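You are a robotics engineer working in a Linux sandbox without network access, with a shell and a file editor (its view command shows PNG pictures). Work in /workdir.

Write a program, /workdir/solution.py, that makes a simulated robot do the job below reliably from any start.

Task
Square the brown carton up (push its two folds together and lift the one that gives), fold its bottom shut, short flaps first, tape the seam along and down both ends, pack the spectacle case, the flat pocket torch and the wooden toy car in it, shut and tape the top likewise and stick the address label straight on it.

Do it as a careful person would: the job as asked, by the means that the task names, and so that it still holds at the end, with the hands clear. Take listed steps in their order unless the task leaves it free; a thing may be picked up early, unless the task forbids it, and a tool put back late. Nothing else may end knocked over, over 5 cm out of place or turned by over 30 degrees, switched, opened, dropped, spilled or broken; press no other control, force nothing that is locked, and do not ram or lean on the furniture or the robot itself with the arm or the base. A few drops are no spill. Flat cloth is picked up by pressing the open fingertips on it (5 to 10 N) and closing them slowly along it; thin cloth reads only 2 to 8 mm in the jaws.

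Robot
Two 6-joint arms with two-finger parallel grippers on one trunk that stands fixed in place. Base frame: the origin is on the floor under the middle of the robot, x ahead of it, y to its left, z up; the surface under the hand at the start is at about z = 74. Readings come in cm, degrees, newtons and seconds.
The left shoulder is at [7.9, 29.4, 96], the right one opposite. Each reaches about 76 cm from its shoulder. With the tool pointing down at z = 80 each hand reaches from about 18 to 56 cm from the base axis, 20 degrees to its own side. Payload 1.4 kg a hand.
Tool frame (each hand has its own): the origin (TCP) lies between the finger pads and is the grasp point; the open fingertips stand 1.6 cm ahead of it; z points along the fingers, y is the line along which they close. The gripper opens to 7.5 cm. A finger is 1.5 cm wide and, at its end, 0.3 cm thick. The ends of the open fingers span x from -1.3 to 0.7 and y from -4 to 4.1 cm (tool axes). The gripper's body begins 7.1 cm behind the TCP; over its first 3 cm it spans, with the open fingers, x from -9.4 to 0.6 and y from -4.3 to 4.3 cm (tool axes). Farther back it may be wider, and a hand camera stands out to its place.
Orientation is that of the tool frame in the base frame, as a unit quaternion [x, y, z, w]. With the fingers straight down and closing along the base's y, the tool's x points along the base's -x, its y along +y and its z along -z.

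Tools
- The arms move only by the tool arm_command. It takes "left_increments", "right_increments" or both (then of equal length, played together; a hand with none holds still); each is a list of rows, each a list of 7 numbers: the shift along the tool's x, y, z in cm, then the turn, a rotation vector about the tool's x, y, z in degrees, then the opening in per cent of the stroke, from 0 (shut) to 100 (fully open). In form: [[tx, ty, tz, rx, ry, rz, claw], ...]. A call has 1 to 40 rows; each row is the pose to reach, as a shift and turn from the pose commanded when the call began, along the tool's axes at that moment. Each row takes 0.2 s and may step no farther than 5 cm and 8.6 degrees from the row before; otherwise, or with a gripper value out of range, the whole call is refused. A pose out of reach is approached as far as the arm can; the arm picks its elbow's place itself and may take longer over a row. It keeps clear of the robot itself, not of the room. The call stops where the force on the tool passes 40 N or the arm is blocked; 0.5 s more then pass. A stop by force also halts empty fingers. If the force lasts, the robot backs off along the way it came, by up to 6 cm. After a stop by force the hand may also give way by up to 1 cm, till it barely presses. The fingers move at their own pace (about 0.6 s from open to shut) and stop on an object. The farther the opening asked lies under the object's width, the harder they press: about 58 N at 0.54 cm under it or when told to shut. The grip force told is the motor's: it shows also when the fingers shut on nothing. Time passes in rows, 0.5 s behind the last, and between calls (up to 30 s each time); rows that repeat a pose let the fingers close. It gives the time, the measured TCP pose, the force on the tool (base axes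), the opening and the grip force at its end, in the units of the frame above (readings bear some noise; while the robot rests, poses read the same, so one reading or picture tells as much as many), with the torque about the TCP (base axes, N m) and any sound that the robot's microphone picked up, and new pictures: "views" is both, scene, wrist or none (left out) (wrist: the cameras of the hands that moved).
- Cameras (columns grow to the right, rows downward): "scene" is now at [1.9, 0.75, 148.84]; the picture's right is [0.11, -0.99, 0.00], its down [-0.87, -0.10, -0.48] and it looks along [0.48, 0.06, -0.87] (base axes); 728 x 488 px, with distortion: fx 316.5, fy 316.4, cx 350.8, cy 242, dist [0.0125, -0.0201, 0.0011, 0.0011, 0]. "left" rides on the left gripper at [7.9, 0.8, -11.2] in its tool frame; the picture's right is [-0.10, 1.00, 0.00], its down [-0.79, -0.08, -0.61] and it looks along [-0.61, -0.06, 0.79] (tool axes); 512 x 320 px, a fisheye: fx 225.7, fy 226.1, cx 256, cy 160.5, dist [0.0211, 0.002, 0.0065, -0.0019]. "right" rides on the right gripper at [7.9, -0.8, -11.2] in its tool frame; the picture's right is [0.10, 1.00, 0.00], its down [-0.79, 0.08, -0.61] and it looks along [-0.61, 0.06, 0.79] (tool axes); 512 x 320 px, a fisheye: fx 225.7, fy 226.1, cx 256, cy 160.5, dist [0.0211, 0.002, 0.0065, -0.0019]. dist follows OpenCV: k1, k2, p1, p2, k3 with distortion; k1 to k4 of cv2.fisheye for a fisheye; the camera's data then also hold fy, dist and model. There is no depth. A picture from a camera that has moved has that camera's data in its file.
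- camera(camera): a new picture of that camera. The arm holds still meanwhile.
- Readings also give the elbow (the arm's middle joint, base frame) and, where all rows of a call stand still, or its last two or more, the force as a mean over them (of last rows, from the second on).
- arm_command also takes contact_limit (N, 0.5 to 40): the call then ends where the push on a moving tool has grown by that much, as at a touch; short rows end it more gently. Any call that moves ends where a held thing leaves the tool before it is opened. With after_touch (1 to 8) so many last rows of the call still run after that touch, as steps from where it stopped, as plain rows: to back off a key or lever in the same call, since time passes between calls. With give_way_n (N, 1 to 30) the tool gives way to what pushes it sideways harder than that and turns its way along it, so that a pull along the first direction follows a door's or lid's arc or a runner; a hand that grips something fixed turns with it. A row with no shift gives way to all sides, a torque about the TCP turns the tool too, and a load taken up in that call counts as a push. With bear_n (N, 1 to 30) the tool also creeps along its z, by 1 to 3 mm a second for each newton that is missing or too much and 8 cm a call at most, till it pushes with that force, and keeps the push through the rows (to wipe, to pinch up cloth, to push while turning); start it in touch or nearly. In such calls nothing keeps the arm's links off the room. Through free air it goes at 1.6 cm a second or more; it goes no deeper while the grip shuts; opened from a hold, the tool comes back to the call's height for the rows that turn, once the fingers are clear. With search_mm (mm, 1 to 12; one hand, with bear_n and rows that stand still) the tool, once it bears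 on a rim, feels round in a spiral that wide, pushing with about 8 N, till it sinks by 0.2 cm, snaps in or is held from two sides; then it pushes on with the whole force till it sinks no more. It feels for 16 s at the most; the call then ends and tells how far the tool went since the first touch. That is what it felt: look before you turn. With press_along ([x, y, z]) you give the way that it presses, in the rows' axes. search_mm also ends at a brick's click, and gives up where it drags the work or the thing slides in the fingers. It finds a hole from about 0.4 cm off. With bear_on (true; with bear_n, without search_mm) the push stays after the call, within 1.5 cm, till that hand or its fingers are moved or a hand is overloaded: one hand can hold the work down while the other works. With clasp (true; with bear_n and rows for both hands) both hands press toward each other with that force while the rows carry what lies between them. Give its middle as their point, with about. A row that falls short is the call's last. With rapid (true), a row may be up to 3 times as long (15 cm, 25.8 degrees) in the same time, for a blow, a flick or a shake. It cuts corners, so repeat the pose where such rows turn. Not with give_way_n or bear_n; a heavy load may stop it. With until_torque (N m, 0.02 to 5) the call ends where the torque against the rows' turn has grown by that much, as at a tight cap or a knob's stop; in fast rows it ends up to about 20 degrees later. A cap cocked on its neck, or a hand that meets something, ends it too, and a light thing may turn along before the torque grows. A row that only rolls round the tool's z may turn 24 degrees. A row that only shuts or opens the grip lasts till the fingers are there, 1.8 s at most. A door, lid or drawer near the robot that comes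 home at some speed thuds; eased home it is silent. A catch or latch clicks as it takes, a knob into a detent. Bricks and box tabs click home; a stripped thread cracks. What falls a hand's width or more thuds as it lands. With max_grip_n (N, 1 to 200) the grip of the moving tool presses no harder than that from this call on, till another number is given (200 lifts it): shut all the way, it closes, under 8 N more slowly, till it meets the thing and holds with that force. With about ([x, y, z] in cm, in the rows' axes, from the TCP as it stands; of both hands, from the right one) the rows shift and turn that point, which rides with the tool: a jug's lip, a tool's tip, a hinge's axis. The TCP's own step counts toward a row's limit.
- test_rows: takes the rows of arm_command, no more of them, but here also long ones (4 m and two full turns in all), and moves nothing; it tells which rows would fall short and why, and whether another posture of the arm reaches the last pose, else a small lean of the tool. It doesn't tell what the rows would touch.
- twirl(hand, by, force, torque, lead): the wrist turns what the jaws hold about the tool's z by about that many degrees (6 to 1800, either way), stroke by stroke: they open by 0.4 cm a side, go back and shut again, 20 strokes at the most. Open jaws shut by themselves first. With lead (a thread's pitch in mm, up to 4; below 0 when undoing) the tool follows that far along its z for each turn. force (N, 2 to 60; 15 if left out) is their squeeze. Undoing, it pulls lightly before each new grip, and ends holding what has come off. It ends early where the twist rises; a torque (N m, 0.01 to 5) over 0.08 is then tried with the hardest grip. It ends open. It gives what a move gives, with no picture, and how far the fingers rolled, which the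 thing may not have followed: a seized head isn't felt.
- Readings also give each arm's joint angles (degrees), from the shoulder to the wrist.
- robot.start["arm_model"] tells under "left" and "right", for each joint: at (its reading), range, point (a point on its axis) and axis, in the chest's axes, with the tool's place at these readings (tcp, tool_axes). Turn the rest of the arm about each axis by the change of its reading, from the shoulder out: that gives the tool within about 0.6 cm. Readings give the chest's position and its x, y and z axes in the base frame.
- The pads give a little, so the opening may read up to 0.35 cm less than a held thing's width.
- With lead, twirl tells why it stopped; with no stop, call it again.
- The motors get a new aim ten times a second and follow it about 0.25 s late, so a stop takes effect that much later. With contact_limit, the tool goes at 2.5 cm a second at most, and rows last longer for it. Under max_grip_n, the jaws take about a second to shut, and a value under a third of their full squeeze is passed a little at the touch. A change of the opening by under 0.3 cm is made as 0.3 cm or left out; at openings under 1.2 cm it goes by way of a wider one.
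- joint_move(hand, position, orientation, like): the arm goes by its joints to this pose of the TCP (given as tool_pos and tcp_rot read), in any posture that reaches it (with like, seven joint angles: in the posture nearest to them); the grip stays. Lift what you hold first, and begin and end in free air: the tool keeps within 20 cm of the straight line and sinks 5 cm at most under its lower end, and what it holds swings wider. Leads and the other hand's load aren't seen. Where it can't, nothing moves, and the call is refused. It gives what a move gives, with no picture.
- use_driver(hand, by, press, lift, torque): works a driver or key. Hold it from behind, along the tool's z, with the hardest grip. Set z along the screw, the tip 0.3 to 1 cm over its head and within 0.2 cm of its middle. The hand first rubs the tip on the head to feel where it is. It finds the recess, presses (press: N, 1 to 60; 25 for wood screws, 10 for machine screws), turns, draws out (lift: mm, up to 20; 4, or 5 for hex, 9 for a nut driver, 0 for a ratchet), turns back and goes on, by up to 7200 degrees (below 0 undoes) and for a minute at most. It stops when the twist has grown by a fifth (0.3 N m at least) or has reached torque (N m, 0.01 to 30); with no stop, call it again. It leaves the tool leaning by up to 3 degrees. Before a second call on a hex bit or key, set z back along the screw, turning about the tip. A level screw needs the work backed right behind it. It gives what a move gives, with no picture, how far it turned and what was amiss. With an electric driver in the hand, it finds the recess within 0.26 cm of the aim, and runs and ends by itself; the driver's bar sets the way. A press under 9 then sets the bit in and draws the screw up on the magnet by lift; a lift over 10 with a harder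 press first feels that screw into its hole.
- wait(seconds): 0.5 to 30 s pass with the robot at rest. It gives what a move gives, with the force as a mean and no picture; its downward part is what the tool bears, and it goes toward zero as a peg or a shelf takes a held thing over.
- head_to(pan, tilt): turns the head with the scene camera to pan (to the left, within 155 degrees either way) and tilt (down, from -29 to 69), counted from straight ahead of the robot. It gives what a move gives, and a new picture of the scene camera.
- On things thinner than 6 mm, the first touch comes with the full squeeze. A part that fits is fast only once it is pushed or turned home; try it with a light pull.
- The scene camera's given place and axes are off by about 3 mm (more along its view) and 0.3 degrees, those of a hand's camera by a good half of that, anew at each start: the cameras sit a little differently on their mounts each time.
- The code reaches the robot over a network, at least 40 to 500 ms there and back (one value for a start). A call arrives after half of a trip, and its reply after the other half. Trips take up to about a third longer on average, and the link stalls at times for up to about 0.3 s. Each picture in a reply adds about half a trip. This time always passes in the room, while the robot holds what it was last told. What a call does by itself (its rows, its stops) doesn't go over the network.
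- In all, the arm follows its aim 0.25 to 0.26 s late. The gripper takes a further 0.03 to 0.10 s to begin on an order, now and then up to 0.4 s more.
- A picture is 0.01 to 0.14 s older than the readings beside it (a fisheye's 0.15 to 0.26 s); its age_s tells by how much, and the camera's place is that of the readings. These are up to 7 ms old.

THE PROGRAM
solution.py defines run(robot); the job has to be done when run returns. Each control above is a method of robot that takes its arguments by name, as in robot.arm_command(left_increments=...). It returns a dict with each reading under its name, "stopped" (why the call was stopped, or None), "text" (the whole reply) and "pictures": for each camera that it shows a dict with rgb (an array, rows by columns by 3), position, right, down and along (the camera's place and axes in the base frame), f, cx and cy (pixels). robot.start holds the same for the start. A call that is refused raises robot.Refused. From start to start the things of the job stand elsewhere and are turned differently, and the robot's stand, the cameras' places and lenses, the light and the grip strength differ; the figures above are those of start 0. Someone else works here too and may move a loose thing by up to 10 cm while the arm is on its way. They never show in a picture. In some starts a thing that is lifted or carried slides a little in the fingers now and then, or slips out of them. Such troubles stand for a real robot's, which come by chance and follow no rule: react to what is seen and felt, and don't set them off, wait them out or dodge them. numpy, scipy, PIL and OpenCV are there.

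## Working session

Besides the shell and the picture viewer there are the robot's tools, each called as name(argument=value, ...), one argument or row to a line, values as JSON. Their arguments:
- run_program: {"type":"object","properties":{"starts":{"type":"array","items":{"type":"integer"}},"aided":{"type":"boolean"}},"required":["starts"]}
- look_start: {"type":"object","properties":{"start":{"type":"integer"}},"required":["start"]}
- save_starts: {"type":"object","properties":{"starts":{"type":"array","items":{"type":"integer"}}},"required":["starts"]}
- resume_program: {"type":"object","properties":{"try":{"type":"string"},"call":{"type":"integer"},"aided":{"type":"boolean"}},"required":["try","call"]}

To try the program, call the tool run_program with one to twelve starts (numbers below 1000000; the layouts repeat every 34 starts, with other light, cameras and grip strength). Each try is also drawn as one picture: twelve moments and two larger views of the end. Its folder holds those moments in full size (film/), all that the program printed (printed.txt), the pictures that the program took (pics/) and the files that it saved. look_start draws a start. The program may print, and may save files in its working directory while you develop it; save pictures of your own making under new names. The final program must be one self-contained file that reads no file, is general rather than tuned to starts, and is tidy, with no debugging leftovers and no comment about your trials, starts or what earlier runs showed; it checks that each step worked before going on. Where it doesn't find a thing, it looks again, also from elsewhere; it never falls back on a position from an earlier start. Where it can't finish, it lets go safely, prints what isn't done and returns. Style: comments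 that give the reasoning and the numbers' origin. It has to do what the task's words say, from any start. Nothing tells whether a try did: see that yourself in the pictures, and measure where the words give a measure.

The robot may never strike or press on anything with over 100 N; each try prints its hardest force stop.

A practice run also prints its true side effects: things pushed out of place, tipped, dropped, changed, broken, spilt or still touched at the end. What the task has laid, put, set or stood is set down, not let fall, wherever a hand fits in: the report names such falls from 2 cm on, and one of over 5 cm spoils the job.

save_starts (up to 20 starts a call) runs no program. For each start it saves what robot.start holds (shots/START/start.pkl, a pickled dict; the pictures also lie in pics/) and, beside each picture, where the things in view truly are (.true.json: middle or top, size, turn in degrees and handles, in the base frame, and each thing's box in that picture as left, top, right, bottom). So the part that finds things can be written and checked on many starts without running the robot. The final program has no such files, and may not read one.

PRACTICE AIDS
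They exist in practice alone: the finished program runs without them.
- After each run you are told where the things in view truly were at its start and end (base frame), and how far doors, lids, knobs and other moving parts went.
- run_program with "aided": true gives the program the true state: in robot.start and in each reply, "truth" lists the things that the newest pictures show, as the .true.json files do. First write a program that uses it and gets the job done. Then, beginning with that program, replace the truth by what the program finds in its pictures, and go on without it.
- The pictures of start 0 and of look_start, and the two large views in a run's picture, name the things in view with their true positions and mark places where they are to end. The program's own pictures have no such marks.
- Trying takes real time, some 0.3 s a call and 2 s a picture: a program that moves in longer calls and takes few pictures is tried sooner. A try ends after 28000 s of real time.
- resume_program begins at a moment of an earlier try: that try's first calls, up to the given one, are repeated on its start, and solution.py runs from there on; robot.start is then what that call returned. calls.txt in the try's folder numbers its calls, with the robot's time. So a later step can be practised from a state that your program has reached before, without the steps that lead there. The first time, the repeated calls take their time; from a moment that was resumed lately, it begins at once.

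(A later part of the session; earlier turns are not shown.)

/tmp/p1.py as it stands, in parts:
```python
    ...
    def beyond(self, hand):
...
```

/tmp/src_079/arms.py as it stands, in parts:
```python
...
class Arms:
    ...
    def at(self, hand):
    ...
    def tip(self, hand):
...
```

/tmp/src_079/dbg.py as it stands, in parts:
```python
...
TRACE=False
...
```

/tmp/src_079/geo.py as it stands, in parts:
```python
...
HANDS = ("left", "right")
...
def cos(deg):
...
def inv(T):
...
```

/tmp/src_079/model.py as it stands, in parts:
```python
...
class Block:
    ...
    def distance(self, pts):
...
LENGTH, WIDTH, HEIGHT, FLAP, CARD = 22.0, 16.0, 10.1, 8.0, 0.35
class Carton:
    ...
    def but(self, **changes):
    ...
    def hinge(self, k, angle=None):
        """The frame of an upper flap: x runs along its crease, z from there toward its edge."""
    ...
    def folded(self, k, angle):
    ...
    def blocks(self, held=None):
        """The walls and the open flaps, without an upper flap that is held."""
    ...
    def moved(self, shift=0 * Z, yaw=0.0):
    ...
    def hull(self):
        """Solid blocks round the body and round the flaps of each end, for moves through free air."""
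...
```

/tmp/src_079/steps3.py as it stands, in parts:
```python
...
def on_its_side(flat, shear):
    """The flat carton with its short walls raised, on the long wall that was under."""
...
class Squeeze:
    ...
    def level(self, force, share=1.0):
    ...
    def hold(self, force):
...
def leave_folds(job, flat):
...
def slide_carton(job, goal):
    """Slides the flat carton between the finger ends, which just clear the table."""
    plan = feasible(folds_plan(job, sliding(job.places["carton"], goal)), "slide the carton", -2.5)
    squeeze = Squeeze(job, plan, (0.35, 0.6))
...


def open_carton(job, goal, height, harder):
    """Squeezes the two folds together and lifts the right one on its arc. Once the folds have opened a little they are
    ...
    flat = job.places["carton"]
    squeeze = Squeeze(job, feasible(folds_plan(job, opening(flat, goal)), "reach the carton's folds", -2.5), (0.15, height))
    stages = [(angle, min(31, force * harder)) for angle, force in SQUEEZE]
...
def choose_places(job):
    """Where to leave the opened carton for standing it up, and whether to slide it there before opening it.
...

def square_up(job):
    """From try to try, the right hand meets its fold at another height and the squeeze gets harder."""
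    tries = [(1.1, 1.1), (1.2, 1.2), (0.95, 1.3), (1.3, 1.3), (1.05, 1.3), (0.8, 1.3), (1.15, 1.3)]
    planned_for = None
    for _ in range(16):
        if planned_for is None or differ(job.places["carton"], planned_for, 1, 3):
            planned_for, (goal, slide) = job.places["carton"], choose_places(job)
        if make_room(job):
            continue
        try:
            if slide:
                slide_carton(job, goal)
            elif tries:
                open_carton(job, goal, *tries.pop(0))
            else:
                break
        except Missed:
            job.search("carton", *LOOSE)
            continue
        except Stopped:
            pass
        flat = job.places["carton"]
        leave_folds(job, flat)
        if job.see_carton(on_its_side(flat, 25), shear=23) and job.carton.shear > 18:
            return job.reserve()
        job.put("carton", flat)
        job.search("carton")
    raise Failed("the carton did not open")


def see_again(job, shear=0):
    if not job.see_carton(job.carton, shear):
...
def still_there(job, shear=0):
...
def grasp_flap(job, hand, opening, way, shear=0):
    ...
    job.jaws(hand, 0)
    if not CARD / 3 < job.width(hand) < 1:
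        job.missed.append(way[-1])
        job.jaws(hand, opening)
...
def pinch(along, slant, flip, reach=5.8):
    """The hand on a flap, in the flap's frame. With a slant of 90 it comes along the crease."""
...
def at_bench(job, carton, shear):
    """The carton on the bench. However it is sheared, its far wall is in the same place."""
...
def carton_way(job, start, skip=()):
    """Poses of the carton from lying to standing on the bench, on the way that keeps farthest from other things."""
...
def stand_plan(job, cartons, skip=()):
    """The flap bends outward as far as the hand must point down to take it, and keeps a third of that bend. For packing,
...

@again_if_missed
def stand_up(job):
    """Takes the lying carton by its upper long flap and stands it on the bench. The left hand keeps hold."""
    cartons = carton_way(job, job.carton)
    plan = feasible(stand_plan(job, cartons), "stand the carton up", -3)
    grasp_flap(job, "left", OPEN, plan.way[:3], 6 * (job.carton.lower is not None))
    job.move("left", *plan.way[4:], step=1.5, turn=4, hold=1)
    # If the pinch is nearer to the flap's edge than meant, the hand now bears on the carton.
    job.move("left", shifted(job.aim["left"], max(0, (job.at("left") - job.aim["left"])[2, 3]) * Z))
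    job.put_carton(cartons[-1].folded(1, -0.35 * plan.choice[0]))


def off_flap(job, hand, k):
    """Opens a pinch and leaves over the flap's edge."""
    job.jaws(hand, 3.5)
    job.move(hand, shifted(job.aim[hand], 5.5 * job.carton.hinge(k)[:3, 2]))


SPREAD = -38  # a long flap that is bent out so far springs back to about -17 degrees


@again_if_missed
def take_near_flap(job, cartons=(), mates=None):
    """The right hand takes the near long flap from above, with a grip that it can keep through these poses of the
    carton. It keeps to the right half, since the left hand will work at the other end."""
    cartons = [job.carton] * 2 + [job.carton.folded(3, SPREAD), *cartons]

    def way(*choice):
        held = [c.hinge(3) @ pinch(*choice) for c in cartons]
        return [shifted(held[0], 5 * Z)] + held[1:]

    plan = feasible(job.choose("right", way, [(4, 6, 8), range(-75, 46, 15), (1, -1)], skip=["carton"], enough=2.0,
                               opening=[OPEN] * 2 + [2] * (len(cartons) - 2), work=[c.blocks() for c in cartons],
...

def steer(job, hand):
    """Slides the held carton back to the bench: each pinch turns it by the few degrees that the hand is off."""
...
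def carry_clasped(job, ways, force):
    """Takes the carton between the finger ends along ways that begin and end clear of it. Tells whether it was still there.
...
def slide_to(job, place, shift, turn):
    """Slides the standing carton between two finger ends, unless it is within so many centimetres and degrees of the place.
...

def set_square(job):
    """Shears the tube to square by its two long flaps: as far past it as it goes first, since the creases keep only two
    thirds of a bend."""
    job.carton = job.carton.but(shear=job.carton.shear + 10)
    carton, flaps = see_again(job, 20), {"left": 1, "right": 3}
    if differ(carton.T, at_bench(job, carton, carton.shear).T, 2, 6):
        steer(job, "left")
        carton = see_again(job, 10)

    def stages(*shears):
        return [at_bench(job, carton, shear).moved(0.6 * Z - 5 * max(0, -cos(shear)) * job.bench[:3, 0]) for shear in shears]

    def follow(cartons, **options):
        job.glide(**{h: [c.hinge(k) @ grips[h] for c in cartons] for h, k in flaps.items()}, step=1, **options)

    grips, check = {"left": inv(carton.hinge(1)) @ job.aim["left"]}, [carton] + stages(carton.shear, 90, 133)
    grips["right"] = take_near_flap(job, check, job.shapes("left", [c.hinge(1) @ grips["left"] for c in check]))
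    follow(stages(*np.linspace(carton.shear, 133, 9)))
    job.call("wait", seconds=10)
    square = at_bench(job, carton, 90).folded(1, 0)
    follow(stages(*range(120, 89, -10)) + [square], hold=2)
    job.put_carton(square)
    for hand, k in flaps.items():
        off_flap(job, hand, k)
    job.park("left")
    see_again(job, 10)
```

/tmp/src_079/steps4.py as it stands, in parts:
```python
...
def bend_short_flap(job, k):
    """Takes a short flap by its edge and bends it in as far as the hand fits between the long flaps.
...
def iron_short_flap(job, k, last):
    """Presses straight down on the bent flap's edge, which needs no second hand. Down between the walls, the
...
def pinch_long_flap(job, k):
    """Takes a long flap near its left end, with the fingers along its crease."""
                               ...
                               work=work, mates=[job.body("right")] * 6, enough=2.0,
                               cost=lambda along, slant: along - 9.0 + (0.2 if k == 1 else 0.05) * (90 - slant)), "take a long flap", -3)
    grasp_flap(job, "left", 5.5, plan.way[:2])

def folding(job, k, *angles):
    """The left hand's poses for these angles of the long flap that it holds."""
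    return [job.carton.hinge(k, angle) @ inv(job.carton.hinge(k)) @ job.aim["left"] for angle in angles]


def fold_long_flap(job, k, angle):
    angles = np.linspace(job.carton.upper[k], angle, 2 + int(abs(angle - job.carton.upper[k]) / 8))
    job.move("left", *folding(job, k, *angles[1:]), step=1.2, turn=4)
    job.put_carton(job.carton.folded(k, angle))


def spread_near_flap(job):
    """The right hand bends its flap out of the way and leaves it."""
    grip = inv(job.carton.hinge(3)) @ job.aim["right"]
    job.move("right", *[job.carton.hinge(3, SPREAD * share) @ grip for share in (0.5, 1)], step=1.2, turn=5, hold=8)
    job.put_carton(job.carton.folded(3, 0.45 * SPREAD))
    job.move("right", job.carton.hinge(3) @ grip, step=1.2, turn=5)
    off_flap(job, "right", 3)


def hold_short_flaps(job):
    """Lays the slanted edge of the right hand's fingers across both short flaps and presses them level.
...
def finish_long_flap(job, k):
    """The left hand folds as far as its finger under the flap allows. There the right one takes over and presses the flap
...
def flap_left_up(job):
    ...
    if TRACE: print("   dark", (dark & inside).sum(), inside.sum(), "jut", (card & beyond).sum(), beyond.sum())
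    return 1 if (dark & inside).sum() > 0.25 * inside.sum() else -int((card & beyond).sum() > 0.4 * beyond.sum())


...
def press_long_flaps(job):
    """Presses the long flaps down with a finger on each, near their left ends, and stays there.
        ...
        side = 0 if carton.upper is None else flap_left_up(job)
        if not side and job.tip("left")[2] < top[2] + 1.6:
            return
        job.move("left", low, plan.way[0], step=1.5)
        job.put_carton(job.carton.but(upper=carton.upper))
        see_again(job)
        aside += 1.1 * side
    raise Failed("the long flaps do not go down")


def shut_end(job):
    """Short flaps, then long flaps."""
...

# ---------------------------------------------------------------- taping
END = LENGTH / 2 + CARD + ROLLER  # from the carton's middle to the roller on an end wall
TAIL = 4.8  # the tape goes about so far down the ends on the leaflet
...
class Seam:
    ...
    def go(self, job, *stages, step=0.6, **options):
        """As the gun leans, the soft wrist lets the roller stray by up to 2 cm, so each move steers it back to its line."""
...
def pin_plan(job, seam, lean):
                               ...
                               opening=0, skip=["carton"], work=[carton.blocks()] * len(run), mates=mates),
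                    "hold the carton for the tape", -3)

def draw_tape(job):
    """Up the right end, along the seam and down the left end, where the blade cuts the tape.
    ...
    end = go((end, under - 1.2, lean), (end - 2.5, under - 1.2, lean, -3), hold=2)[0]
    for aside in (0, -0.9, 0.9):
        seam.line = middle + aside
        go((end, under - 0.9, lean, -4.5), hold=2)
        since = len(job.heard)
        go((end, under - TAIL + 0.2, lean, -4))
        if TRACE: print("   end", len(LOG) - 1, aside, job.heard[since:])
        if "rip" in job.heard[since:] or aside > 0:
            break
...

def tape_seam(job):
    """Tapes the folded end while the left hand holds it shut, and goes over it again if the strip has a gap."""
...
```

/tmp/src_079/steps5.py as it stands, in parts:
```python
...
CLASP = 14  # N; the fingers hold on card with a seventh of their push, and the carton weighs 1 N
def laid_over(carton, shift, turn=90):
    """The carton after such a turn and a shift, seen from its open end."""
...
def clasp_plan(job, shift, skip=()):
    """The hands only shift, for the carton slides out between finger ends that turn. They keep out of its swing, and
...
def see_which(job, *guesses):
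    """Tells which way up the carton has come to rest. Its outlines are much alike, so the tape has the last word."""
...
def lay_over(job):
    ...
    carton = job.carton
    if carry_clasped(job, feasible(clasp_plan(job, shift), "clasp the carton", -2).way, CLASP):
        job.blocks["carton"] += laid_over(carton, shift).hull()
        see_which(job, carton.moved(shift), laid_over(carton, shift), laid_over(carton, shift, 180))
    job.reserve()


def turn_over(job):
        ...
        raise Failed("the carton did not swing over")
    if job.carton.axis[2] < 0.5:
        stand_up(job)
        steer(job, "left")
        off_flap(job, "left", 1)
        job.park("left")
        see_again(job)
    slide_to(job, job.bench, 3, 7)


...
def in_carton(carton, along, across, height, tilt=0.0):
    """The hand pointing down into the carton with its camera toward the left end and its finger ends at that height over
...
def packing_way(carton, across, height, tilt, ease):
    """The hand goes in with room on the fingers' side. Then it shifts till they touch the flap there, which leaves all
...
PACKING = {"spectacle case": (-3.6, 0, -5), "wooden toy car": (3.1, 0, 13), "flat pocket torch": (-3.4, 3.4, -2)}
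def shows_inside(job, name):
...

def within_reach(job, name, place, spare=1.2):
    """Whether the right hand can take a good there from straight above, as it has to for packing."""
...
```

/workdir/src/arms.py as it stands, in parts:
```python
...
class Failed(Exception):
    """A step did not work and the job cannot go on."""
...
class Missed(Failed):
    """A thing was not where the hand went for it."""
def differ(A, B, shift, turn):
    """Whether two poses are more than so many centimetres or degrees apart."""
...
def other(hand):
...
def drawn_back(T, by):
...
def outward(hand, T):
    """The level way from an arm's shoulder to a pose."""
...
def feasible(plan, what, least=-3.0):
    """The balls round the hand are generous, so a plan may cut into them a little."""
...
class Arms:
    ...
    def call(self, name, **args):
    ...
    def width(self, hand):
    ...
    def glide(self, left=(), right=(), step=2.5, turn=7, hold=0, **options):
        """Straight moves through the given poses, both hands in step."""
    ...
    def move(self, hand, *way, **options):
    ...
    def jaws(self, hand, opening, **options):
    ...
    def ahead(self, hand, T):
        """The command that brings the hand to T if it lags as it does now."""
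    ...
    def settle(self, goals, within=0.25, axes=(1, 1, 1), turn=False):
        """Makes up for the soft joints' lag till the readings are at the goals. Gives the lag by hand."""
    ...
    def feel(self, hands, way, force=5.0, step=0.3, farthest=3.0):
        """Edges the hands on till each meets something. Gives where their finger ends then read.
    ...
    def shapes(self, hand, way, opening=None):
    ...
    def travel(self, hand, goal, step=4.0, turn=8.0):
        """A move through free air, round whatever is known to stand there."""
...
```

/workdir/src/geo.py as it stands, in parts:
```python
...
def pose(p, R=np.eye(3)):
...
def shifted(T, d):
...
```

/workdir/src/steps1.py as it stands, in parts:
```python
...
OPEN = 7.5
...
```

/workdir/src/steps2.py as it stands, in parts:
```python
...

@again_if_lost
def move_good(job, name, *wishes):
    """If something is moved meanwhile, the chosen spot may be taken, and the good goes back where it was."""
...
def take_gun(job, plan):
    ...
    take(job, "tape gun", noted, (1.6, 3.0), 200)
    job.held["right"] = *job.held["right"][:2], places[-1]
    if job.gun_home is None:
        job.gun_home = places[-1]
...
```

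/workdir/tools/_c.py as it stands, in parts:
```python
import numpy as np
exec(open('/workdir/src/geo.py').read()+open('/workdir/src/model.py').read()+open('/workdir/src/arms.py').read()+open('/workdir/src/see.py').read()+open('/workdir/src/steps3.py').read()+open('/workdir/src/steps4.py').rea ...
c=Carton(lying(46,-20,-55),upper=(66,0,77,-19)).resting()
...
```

```bash
cd /workdir; cat > /tmp/p.py <<'E'
exec(open('/workdir/tools/ed.py').read())
edit('steps2.py','''    job.held["right"] = *job.held["right"][:2], places[-1]
''','')
edit('steps3.py',
'"slide the carton", -2.5)','"slide the carton")','"reach the carton\'s folds", -2.5)','"reach the carton\'s folds")',
'''    planned_for = None
    for _ in range(16):
''','''    planned_for = None
    for _ in range(16 * ("carton" in job.places)):
''',
'''    if not CARD / 3 < job.width(hand) < 1:
''','''    if not job.pinching(hand):
''')
swap('steps3.py','def square_up(job):','def see_again','''def square_up(job):
    """From try to try, the right hand meets its fold at another height and the squeeze gets harder."""
    tries = [(1.1, 1.1), (1.2, 1.2), (0.95, 1.3), (1.3, 1.3), (1.05, 1.3), (0.8, 1.3), (1.15, 1.3)]
    planned_for = None
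    for _ in range(16):
        if planned_for is None or differ(job.places["carton"], planned_for, 1, 3):
            planned_for, (goal, slide) = job.places["carton"], choose_places(job)
        if make_room(job):
            continue
        try:
            if slide:
                slide_carton(job, goal)
            elif tries:
                open_carton(job, goal, *tries.pop(0))
            else:
                break
        except Missed:
            job.search("carton", *LOOSE)
            continue
        except Stopped:
            pass
        leave_folds(job, job.places["carton"])
        if has_opened(job):
            return job.reserve()
    raise Failed("the carton did not open")


''')
edit('steps3.py','def square_up(job):','''def has_opened(job):
    """Looks whether the carton is a lying tube or still flat."""
    flat = job.places["carton"]
    if job.see_carton(on_its_side(flat, 25), shear=23) and job.carton.shear > 18:
        return True
    job.put("carton", flat)
    job.search("carton")
    return False


def square_up(job):''')
swap('steps3.py','@again_if_missed\ndef stand_up','def off_flap','''@again_if_missed
def stand_up(job):
    """Takes the lying carton by its upper long flap and stands it on the bench. The left hand keeps hold."""
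    if job.carton.axis[2] > 0.5:
        return
    cartons = carton_way(job, job.carton)
    plan = feasible(stand_plan(job, cartons), "stand the carton up")
    grasp_flap(job, "left", OPEN, plan.way[:3], 6 * (job.carton.lower is not None))
    try:
        job.move("left", *plan.way[4:], step=1.5, turn=4, hold=1)
    except Stopped:
        # It has come to lie or to stand somewhere on its way.
        job.blocks["carton"] += cartons[-1].hull()
        job.jaws("left", 3.5)
        job.back_off("left")
        job.park(*HANDS)
        if not any(job.see_carton(c, 15) for c in (cartons[0], cartons[-1], cartons[-1].moved(yaw=-25), cartons[0].moved(yaw=25))):
            raise Failed("lost sight of the carton")
        raise Missed("the carton slips out of the fingers")
    # If the pinch is nearer to the flap's edge than meant, the hand now bears on the carton.
    job.move("left", shifted(job.aim["left"], max(0, (job.at("left") - job.aim["left"])[2, 3]) * Z))
    job.put_carton(cartons[-1].folded(1, -0.35 * plan.choice[0]))


''')
swap('steps3.py','def off_flap','def steer','''LONG_FLAP = {"left": 1, "right": 3}  # the far one and the near one
SPREAD = -38  # a long flap that is bent out so far springs back to about -17 degrees


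def off_flap(job, hand, k):
    """Opens a pinch and leaves over the flap's edge."""
    job.jaws(hand, 3.5)
    job.move(hand, shifted(job.aim[hand], 5.5 * job.carton.hinge(k)[:3, 2]))


@again_if_missed
def take_long_flap(job, hand, cartons):
    """A hand takes its long flap from above, on its own half, with a grip that it can keep through these poses of the
    carton. If the other hand holds its flap, it is taken to go along."""
    k, mate, cartons = LONG_FLAP[hand], other(hand), [job.carton] * 2 + cartons
    mates = job.pinching(mate) and job.shapes(mate, holding(job, mate, cartons))

    def way(*choice):
        held = [c.hinge(k) @ pinch(*choice) for c in cartons]
        return [shifted(held[0], 5 * Z)] + held[1:]

    plan = feasible(job.choose(hand, way, [(4, 6, 8), range(-75, 46, 15), (1, -1)], skip=["carton"], enough=2.0, mates=mates,
                               opening=[OPEN] * 2 + [2] * (len(cartons) - 2), work=[c.blocks() for c in cartons],
                               cost=lambda along, slant, flip: 0.1 * (8 - along) + 0.01 * abs(slant + 15)), "take a long flap")
    grasp_flap(job, hand, OPEN, plan.way[:2])


def holding(job, hand, cartons, k=None):
    """The poses of a hand that keeps its pinch on a long flap through these poses of the carton."""
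    k = k or LONG_FLAP[hand]
    return [carton.hinge(k) @ inv(job.carton.hinge(k)) @ job.aim[hand] for carton in cartons]


def take_both_flaps(job, cartons):
    """The left hand keeps the pinch that it has, if that will do."""
    if job.pinching("left") and job.rate("left", holding(job, "left", cartons), 1, ["carton"]) < 0:
        take_long_flap(job, "right", cartons[:0])
        off_flap(job, "left", 1)
    for hand in HANDS:
        if not job.pinching(hand):
            take_long_flap(job, hand, cartons)


def lead_by_flaps(job, cartons, **options):
    job.glide(**{hand: holding(job, hand, cartons) for hand in HANDS}, step=1, **options)
    job.put_carton(cartons[-1])


def off_both_flaps(job):
    for hand, k in LONG_FLAP.items():
        off_flap(job, hand, k)
    job.park("left")


''')
swap('steps3.py','def set_square',None,'''def set_square(job):
    """Shears the tube to square by its two long flaps: as far past it as it goes first, since the creases keep only two
    thirds of a bend."""
    job.carton = job.carton.but(shear=job.carton.shear + 10)
    carton = see_again(job, 20)
    if not job.pinching("left"):
        take_long_flap(job, "left", [at_bench(job, carton, shear) for shear in (carton.shear, 90, 133)])
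    if differ(carton.T, at_bench(job, carton, carton.shear).T, 2, 6):
        steer(job, "left")
        carton = see_again(job, 10)

    def stages(*shears):
        return [at_bench(job, carton, shear).moved(0.6 * Z - 5 * max(0, -cos(shear)) * job.bench[:3, 0]) for shear in shears]

    take_long_flap(job, "right", stages(carton.shear, 90, 133))
    lead_by_flaps(job, stages(*np.linspace(carton.shear, 133, 9)))
    job.call("wait", seconds=10)
    lead_by_flaps(job, stages(*range(120, 89, -10)) + [at_bench(job, carton, 90).folded(1, 0)], hold=2)
    off_both_flaps(job)
    if abs(see_again(job, 10).shear - 90) > 12:
        raise Failed("the carton does not stay square")


def spread_long_flaps(job):
    """Bends both long flaps outward, which makes room for the wrist's motor in packing. Pulled apart, they keep the
    carton from tipping."""
    def spread(share):
        return at_bench(job, job.carton, 90).folded(1, share * SPREAD).folded(3, share * SPREAD)

    take_both_flaps(job, [spread(0), spread(1)])
    lead_by_flaps(job, [spread(0.3), spread(0.65), spread(1)], turn=5, hold=8)
    lead_by_flaps(job, [spread(0.45)], turn=5)
    off_both_flaps(job)
    see_again(job)
''')
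swap('steps4.py','def folding','def hold_short_flaps','''def folding(job, k, *angles):
    """The left hand's poses for these angles of the long flap that it holds."""
    return holding(job, "left", [job.carton.folded(k, angle) for angle in angles], k)


def fold_long_flap(job, k, angle):
    angles = np.linspace(job.carton.upper[k], angle, 2 + int(abs(angle - job.carton.upper[k]) / 8))
    job.move("left", *folding(job, k, *angles[1:]), step=1.2, turn=4)
    job.put_carton(job.carton.folded(k, angle))


def spread_near_flap(job):
    """The right hand bends its flap out of the way and leaves it."""
    *out, back = holding(job, "right", [job.carton.folded(3, SPREAD * share) for share in (0.6, 1, 0.45)])
    job.move("right", *out, step=1.2, turn=5, hold=8)
    job.move("right", back, step=1.2, turn=5)
    job.put_carton(job.carton.folded(3, 0.45 * SPREAD))
    off_flap(job, "right", 3)


''')
edit('steps4.py','"take a long flap", -3)','"take a long flap by its end")','"hold the carton for the tape", -3)','"hold the carton for the tape")',
'''    return 1 if (dark & inside).sum() > 0.25 * inside.sum() else -int((card & beyond).sum() > 0.4 * beyond.sum())
''','''    # The edge of the dark hand may take up 40 of the pixels.
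    return 1 if (dark & inside).sum() > 40 + 0.2 * inside.sum() else -int((card & beyond).sum() > 0.4 * beyond.sum())


def seam_gapes(job):
    """A shut seam is a fifth darker than the card at the most."""
    sight = job.look()
    sharp = sight.dark_line(job.carton.T @ pose([5, 0, HEIGHT / 2 + CARD]), 8, 4, sight.mask("card"))[1]
    if TRACE: print("   gape %.2f" % sharp)
    return sharp > 0.45
''',
'''        if not side and job.tip("left")[2] < top[2] + 1.6:
            return
        job.move("left", low, plan.way[0], step=1.5)
        job.put_carton(job.carton.but(upper=carton.upper))
        see_again(job)
        aside += 1.1 * side
''','''        if not side and job.tip("left")[2] < top[2] + 1.6 and not (carton.upper and seam_gapes(job)):
            return
        # A finger that has gone between the flaps must not hook them.
        job.jaws("left", 2.2)
        job.move("left", low, plan.way[0], step=1.5)
        job.put_carton(job.carton.but(upper=carton.upper))
        see_again(job)
        aside = aside + 1.1 * side if side else aside / 2
''',
'''    for aside in (0, -0.9, 0.9):
        seam.line = middle + aside
        go((end, under - 0.9, lean, -4.5), hold=2)
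        since = len(job.heard)
        go((end, under - TAIL + 0.2, lean, -4))
        if TRACE: print("   end", len(LOG) - 1, aside, job.heard[since:])
''','''    for push, aside in ((4, 0), (6, 0), (6, -0.9), (6, 0.9)):
        seam.line = middle + aside
        go((end, under - 0.9, lean, -push - 0.5), hold=2)
        since = len(job.heard)
        go((end, under - TAIL + 0.2, lean, -push))
        if TRACE: print("   end", len(LOG) - 1, push, aside, job.heard[since:])
''')
swap('steps4.py','def shut_end','# ---------------------------------------------------------------- taping','''def shut_far_flap(job):
    take_long_flap(job, "right", [job.carton.folded(3, SPREAD), at_bench(job, job.carton, 90)])
    steer(job, "right")
    pinch_long_flap(job, 1)
    spread_near_flap(job)
    steer(job, "left")
    if job.carton.upper[1] > 0:
        fold_long_flap(job, 1, 0)
    above = hold_short_flaps(job)
    fold_long_flap(job, 1, 32)
    job.move("right", above, step=2)
    job.put_carton(job.carton.folded(0, 88).folded(2, 88))
    finish_long_flap(job, 1)


def shut_near_flap(job):
    slide_to(job, job.bench, 3.5, 10)
    job.park("right")
    pinch_long_flap(job, 3)
    steer(job, "left")
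    finish_long_flap(job, 3)


def shut_end(job):
    """Short flaps, then long flaps, as far as they are not folded yet. A flap that has been level rests at 50 degrees."""
    slide_to(job, job.bench, 2.5, 6)
    job.park("left")
    # The goods leave room for a flap to go 16 degrees past level.
    for k, last in ((0, 106 if job.packed else 115), (2, 88)):
        if job.carton.upper[k] < 20:
            bend_short_flap(job, k)
            see_again(job, 8)
        if job.carton.upper[k] < 48:
            iron_short_flap(job, k, last)
            see_again(job)
    for k, step in ((1, shut_far_flap), (3, shut_near_flap)):
        if job.carton.upper[k] < 48:
            step(job)
    job.park("left")


''')
swap('steps4.py','@again_if_lost\ndef tape_once','def tape_seam','''@again_if_missed
@again_if_lost
def tape_once(job, name):
    """If the roller goes astray, the gun has slid in the fingers, and the next try takes it afresh."""
    def grip(gun):
        if room_for_taping_grip(job, gun) < -1:
            raise Missed("cannot reach the tape gun")
        return TAPING_GRIP

    ready_gun(job)
    slide_to(job, taping_place(job), 2.2, 4)
    take_gun(job, grip)
    carton, since = job.carton, len(job.heard)
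    try:
        press_long_flaps(job)
        if differ(job.carton.T, carton.T, 3.5, 7):
            raise Failed("the carton has been pushed away")
        whole = draw_tape(job)
    except Failed as trouble:
        if TRACE: print("   taping:", trouble)
        if job.heard[since:].count("rip") < 5:
            job.put_carton(job.carton.but(upper=carton.upper))
        if isinstance(trouble, Slipped):
            raise
        whole = False
        job.move("right", shifted(job.at("right"), 10 * Z), step=1.5)
    job.move("left", shifted(drawn_back(job.at("left"), 1.5), 4 * Z), step=1.2)
    set_down(job, "right")
    return whole


''')
edit('steps5.py','''    if carry_clasped(job, feasible(clasp_plan(job, shift), "clasp the carton", -2).way, CLASP):
        job.blocks["carton"] += laid_over(carton, shift).hull()
        see_which(job, carton.moved(shift), laid_over(carton, shift), laid_over(carton, shift, 180))
    job.reserve()
''','''    try:
        carried = carry_clasped(job, feasible(clasp_plan(job, shift), "clasp the carton").way, CLASP)
    except Stopped:
        carried = True
        for hand in HANDS:
            job.back_off(hand)
    if carried:
        job.blocks["carton"] += laid_over(carton, shift).hull()
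        see_which(job, carton.moved(shift), laid_over(carton, shift), laid_over(carton, shift, 180))
    job.reserve()
''','''    if job.carton.axis[2] < 0.5:
        stand_up(job)
        steer(job, "left")
        off_flap(job, "left", 1)
        job.park("left")
        see_again(job)
    slide_to(job, job.bench, 3, 7)
''','''    stand_up(job)
    if job.pinching("left"):
        steer(job, "left")
    else:
        slide_to(job, job.bench, 3, 7)
    spread_long_flaps(job)
''')
swap('steps5.py','def within_reach',None,'''def within_reach(job, name, spare, place):
    """Whether the right hand can take a good there from straight above, as it has to for packing, and also so many
    centimetres farther out. Near full stretch, the arm sags and swings."""
    return any(score > spare / 3 - 0.5 and solve("right", shifted(place @ grip, HOVER * Z + spare * outward("right", place)))[1] > 0
               for score, _, grip in good_grips(job, name, place, "right", upright=True))


def at_hand(job, name):
    return within_reach(job, name, 1.5, job.places[name])


def passing_on(job, name):
    """What a good's new spot has to be like, if the right hand cannot pack it from the old one."""
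    return partial(within_reach, job, name, 2.5), 0.15


def lies_inside(job, name):
    """Looks for a good that has been let go. The head sees it in the carton as if it lay on the table there."""
    if name not in job.places:
        job.search(name)
    if job.carton.hull()[0].distance(job.places[name][:3, 3] + Z) < 0:
        job.remove(name)
    return name not in job.places


@again_if_missed
@again_if_lost
def pack_good(job, name):
    def grip(place):
        if not within_reach(job, name, 0, place):
            raise Missed("cannot reach the " + name)
        return "right", good_grips(job, name, place, "right", upright=True)[0].way

    if lies_inside(job, name):
        return job.packed.add(name)
    for _ in range(3):
        if not at_hand(job, name):
            move_good(job, name, *passing_on(job, name))
    job.park("left")
    take_good(job, name, grip)
    across, bed, tilt = PACKING[name]
    for _ in range(4):
        plan = feasible(job.choose("right", lambda ease: packing_way(job.carton, across, bed + 1.3, tilt, ease), [range(0, 31, 6)],
                                   cost=lambda ease: 0.04 * ease, enough=2.0, opening=job.width("right"), skip=["carton"]),
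                        "reach into the carton")
        job.travel("right", plan.way[0], step=3, turn=6)
        if still_there(job):
            break
    job.settle({"right": plan.way[0]}, turn=True)
    job.move("right", *[job.ahead("right", T) for T in plan.way[1:3]], step=1.5, turn=4)
    job.move("right", *[job.ahead("right", T) for T in plan.way[3:]], step=1.2, turn=4)
    job.feel(["right"], -Z, farthest=2.2)
    let_go(job, "right", job.width("right") + (1.0 if name != "wooden toy car" else 1.4), 0)
    job.move("right", plan.way[-2], in_carton(job.carton, 1.2, 0, 11), *plan.way[1::-1], step=1.5, turn=4)
    if not shows_inside(job, name):
        raise Missed("the %s does not show in the carton" % name)
    job.packed.add(name)


def pack(job):
    """The car may go in at any time, so it goes first if it lies at hand or where the others have to be passed on."""
    case, car, torch = PACKING
    for name in (case, torch, car):
        for blocking in (car, torch):
            if name not in job.places or at_hand(job, name) or moving_plan(job, name, *passing_on(job, name)).score > -1.5:
                break
            if blocking == car and car in job.places:
                pack_good(job, car)
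            elif blocking == torch != name:
                move_good(job, torch, lambda place: place[1, 3] > 22)
        if name not in job.packed:
            pack_good(job, name)
''')
E
python3 /tmp/p.py; grep -n "take_near_flap" src/*.py | grep -v "src/e"
```

```text
(no output)
```

```bash
cd /workdir && ls && wc -l src/*.py && cat build && cat src/e40.py
```

```text
__pycache__
build
last
pics
py
runs
shots
show
solution.py
src
start0
tools
view
   341 src/arms.py
    38 src/base0.py
   133 src/dbg.py
   135 src/dev.py
    22 src/e1.py
    39 src/e10.py
    50 src/e11.py
    48 src/e12.py
    58 src/e13.py
    36 src/e14.py
    45 src/e15.py
    53 src/e16.py
    57 src/e17.py
    50 src/e18.py
    47 src/e19.py
    12 src/e2.py
    54 src/e20.py
    38 src/e21.py
    47 src/e22.py
    64 src/e23.py
    59 src/e24.py
    49 src/e25.py
    40 src/e26.py
    29 src/e3.py
     4 src/e30.py
     8 src/e31.py
     5 src/e32.py
     5 src/e33.py
     6 src/e34.py
    25 src/e35.py
    20 src/e4.py
     7 src/e40.py
     9 src/e41.py
    34 src/e42.py
     3 src/e43.py
     8 src/e44.py
     4 src/e45.py
     3 src/e46.py
    12 src/e47.py
    26 src/e5.py
    29 src/e6.py
    17 src/e7.py
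    21 src/e8.py
    30 src/e9.py
   236 src/geo.py
   176 src/model.py
   263 src/see.py
   182 src/steps1.py
   257 src/steps2.py
   550 src/steps3.py
   450 src/steps4.py
   211 src/steps5.py
   125 src/steps6.py
    34 src/x.py
  4304 total
#!/bin/bash
# ./build e9 [RUN CALL] -> dev solution (with the commanded state of that moment)
cd /workdir; (cat src/geo.py src/model.py src/arms.py src/see.py $(ls src/steps*.py 2>/dev/null) src/dbg.py src/$1.py; [ -n "$2" ] && python3 tools/resume.py $2 "$3") > solution.py; python3 -m py_compile solution.py
def main(job):
    global TRACE; TRACE=1; KEEP['label']=1
    job.search(*KINDS); job.bench=choose_bench(job); mark('survey')
    square_up(job); job.park('right'); stand_up(job); set_square(job); ready_gun(job)
    shut_end(job); tape_seam(job); turn_over(job)
    pack(job)
    shut_end(job); tape_seam(job); stick_label(job); return_gun(job); mark('done')
```

```bash
cd /workdir && cat src/steps6.py
```

```text
# ---------------------------------------------------------------- the label
LABEL_HELD = vec(-3.7, 0, 0)  # the finger ends stop 0.4 cm short of the feeder
LABEL_ASIDE = 3.6  # from the seam, so that the label lies on one flap as on the leaflet


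def label_grip(flip, slant, pitch=0):
    """The jaws over and under the end of the label that juts out."""
    return tip_at(LABEL_HELD, rot(Y, pitch) @ frame(heading(slant), y=flip * Z))


def label_place(carton):
    return carton.T @ pose([0, LABEL_ASIDE, HEIGHT / 2 + CARD])


def laying(place, flip, slant, pitch):
    """The hand comes down till the label, drooping head first, has slid out flat. The lower finger stays clear of the top."""
    return [shifted(place @ label_grip(flip, slant, pitch), up * Z) for up in (10, 4, 1.0)]


def label_plan(job):
    label, place = job.places["label"], label_place(job.carton)

    def way(flip, slant, taking, pitch):
        T = label @ label_grip(flip, slant, taking)
        return [shifted(T, -4 * label[:3, 0]), shifted(T, 0.2 * Z), shifted(T, 7 * Z + label[:3, 0]), *laying(place, flip, slant, pitch)]

    return job.choose("left", way, [(1, -1), (0, -15, 15, -30, 30), (0, 10, 20, 30), (20, 26, 32)], opening=[4, 4, 0, 0, 0, 0],
                      cost=lambda flip, slant, taking, pitch: 0.03 * (abs(slant) + taking + pitch - 20), enough=2.0,
                      skip=["label", "carton"], work=[job.blocks["label"][:1]] * 3 + [job.carton.blocks()] * 3)


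def see_label(job, place):
    """Where the label lies on the carton, from its white part between the head and the end that may still be held up."""
    sight = job.look()
    white = ~grown(~grown(sight.mask("grey") & (sight.light > 0.1), 2), 2)
    score = np.where(white, 1.0, np.where(sight.mask("card", "tape"), -1.0, 0.0))
    flat = sight.draw([prism(place @ pose(5 * X), oblong(14, 18), 0, 0)]) > 0

    def solids(x, y, yaw):
        return [prism(place @ pose([x, y, 0], rot(Z, yaw)) @ pose(-0.9 * X), oblong(LABEL[0] - 1.8, LABEL[1]), 0, 0)]

    (x, y, yaw), share, against = sight.fit(score * flat, solids, [(0, y, 0) for y in (-2, 0, 2)], (1.5, 1.5, 8))
    if TRACE or KEEP.get("label"): print("   label %.1f %.1f %.1f" % (x, y, yaw), round(share, 2), round(against, 2), true_label(job))
    return place @ pose([x, y, 0], rot(Z, yaw)) if share > 0.25 and against < 0.1 else None


@again_if_missed
def lay_label(job):
    """Peels the label off its feeder and lays it on the carton, where it slides freely till it is pressed."""
    job.search("label")
    label, plan = job.places["label"], feasible(label_plan(job), "reach the label", -2.5)
    job.opening["left"] = 4
    job.travel("left", plan.way[0])
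    if job.find("label", job.look()) and differ(job.places["label"], label, 1.2, 6):
        raise Missed("the label has moved")
    job.settle({"left": plan.way[0]}, turn=True)
    for back in (0, 0.6, 1.2):
        job.move("left", job.ahead("left", shifted(plan.way[1], -back * label[:3, 0])), step=1)
        job.jaws("left", 0)
        # With the feeder's plate between them, the jaws read 0.3 cm.
        if job.width("left") < 0.15:
            break
        job.jaws("left", 4)
    else:
        job.move("left", plan.way[0])
        raise Missed("cannot get hold of the label")
    job.move("left", plan.way[2], step=0.8)
    flip, slant, _, pitch = plan.choice
    job.load["left"] = Block(inv(label_grip(flip, slant)) @ pose([1, 0, -1.5]), (9, LABEL[1], 3)).balls()
    job.travel("left", plan.way[3], step=3, turn=6)
    job.load["left"] = job.load["left"][:0]
    place = aim = label_place(see_again(job))
    for _ in range(3):
        over, near, low = laying(aim, flip, slant, pitch)
        job.move("left", job.ahead("left", near), step=1.5, turn=4)
        job.move("left", job.ahead("left", low), step=0.7)
        seen = see_label(job, place)
        if seen is None:
            job.move("left", over)
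            raise Missed("the label does not show on the carton")
        if not differ(seen, place, 1.2, 2.5):
            break
        job.move("left", job.ahead("left", near), step=1)
        aim = place @ inv(seen) @ aim
    else:
        job.move("left", job.ahead("left", laying(aim, flip, slant, pitch)[2]), step=0.7, turn=3)
    return place


def stick_label(job):
    """The right hand presses the label's head on before the left one lets go, and then rubs all of it down. That would
    drag the carton along, so the left hand holds it by the near flap."""
    place, carton = lay_label(job), job.carton
    strokes = [apply(place, [x, y, 0]) for x, y in ((3.5, 0), (-4.8, 0), (-4.8, 2.5), (4.8, 2.5), (4.8, -2.5), (-4.8, -2.5), (0, 0), (5, 0))]
    corner = apply(carton.T, [-8.5, -4.5, HEIGHT / 2 + CARD])
    pin = feasible(job.choose("left", lambda pitch, swing: come_down(pointing(corner, pitch, bearing(carton.seam) + swing)),
                              [(25, 35, 45), (-15, 0, 15)], cost=lambda pitch, swing: 0.03 * abs(pitch - 35) + 0.02 * abs(swing),
                              opening=0, skip=["carton"], work=[carton.blocks()] * 2, enough=2.0), "hold the carton").way

    def way(*slope):
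        return [pointing(p, *slope) for p in [strokes[0] + 5 * Z, *strokes]]

    mates = [job.body("left")] * 2 + job.shapes("left", pin[1:], 0) * (len(strokes) - 1)
    plan = feasible(job.choose("right", way, [(80, 70, 60, 50), range(-60, 101, 20), (0, 90, -90, 180)], opening=0, skip=["carton"],
                               cost=lambda pitch, azimuth, roll: 0.02 * (80 - pitch), enough=2.5, mates=mates,
                               work=[carton.blocks()] * len(mates)), "press the label on")
    job.opening["right"] = 0
    job.travel("right", plan.way[0])
    job.move("right", job.ahead("right", shifted(plan.way[1], 1.5 * Z)), step=1)
    job.feel(["right"], -Z, 4, 0.25)
    job.jaws("left", 1.2)
    job.move("left", *[shifted(job.aim["left"], -back * place[:3, 0] + up * Z) for back, up in ((4, 0.4), (7, 5))], step=1)
    job.opening["left"] = 0
    job.travel("left", pin[0])
    job.press("left", pin[1], -18 * Z)
    job.move("right", *[shifted(job.aim["right"], p - strokes[0]) for p in strokes[1:]], step=1)
    job.move("right", shifted(job.aim["right"], 6 * Z))
    job.move("left", pin[0], step=1.2)
    job.park(*HANDS)
    place = label_place(see_again(job))
    seen = see_label(job, place)
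    if seen is None or differ(seen, place, 3, 5):
        raise Failed("the label is not straight on the carton")
```

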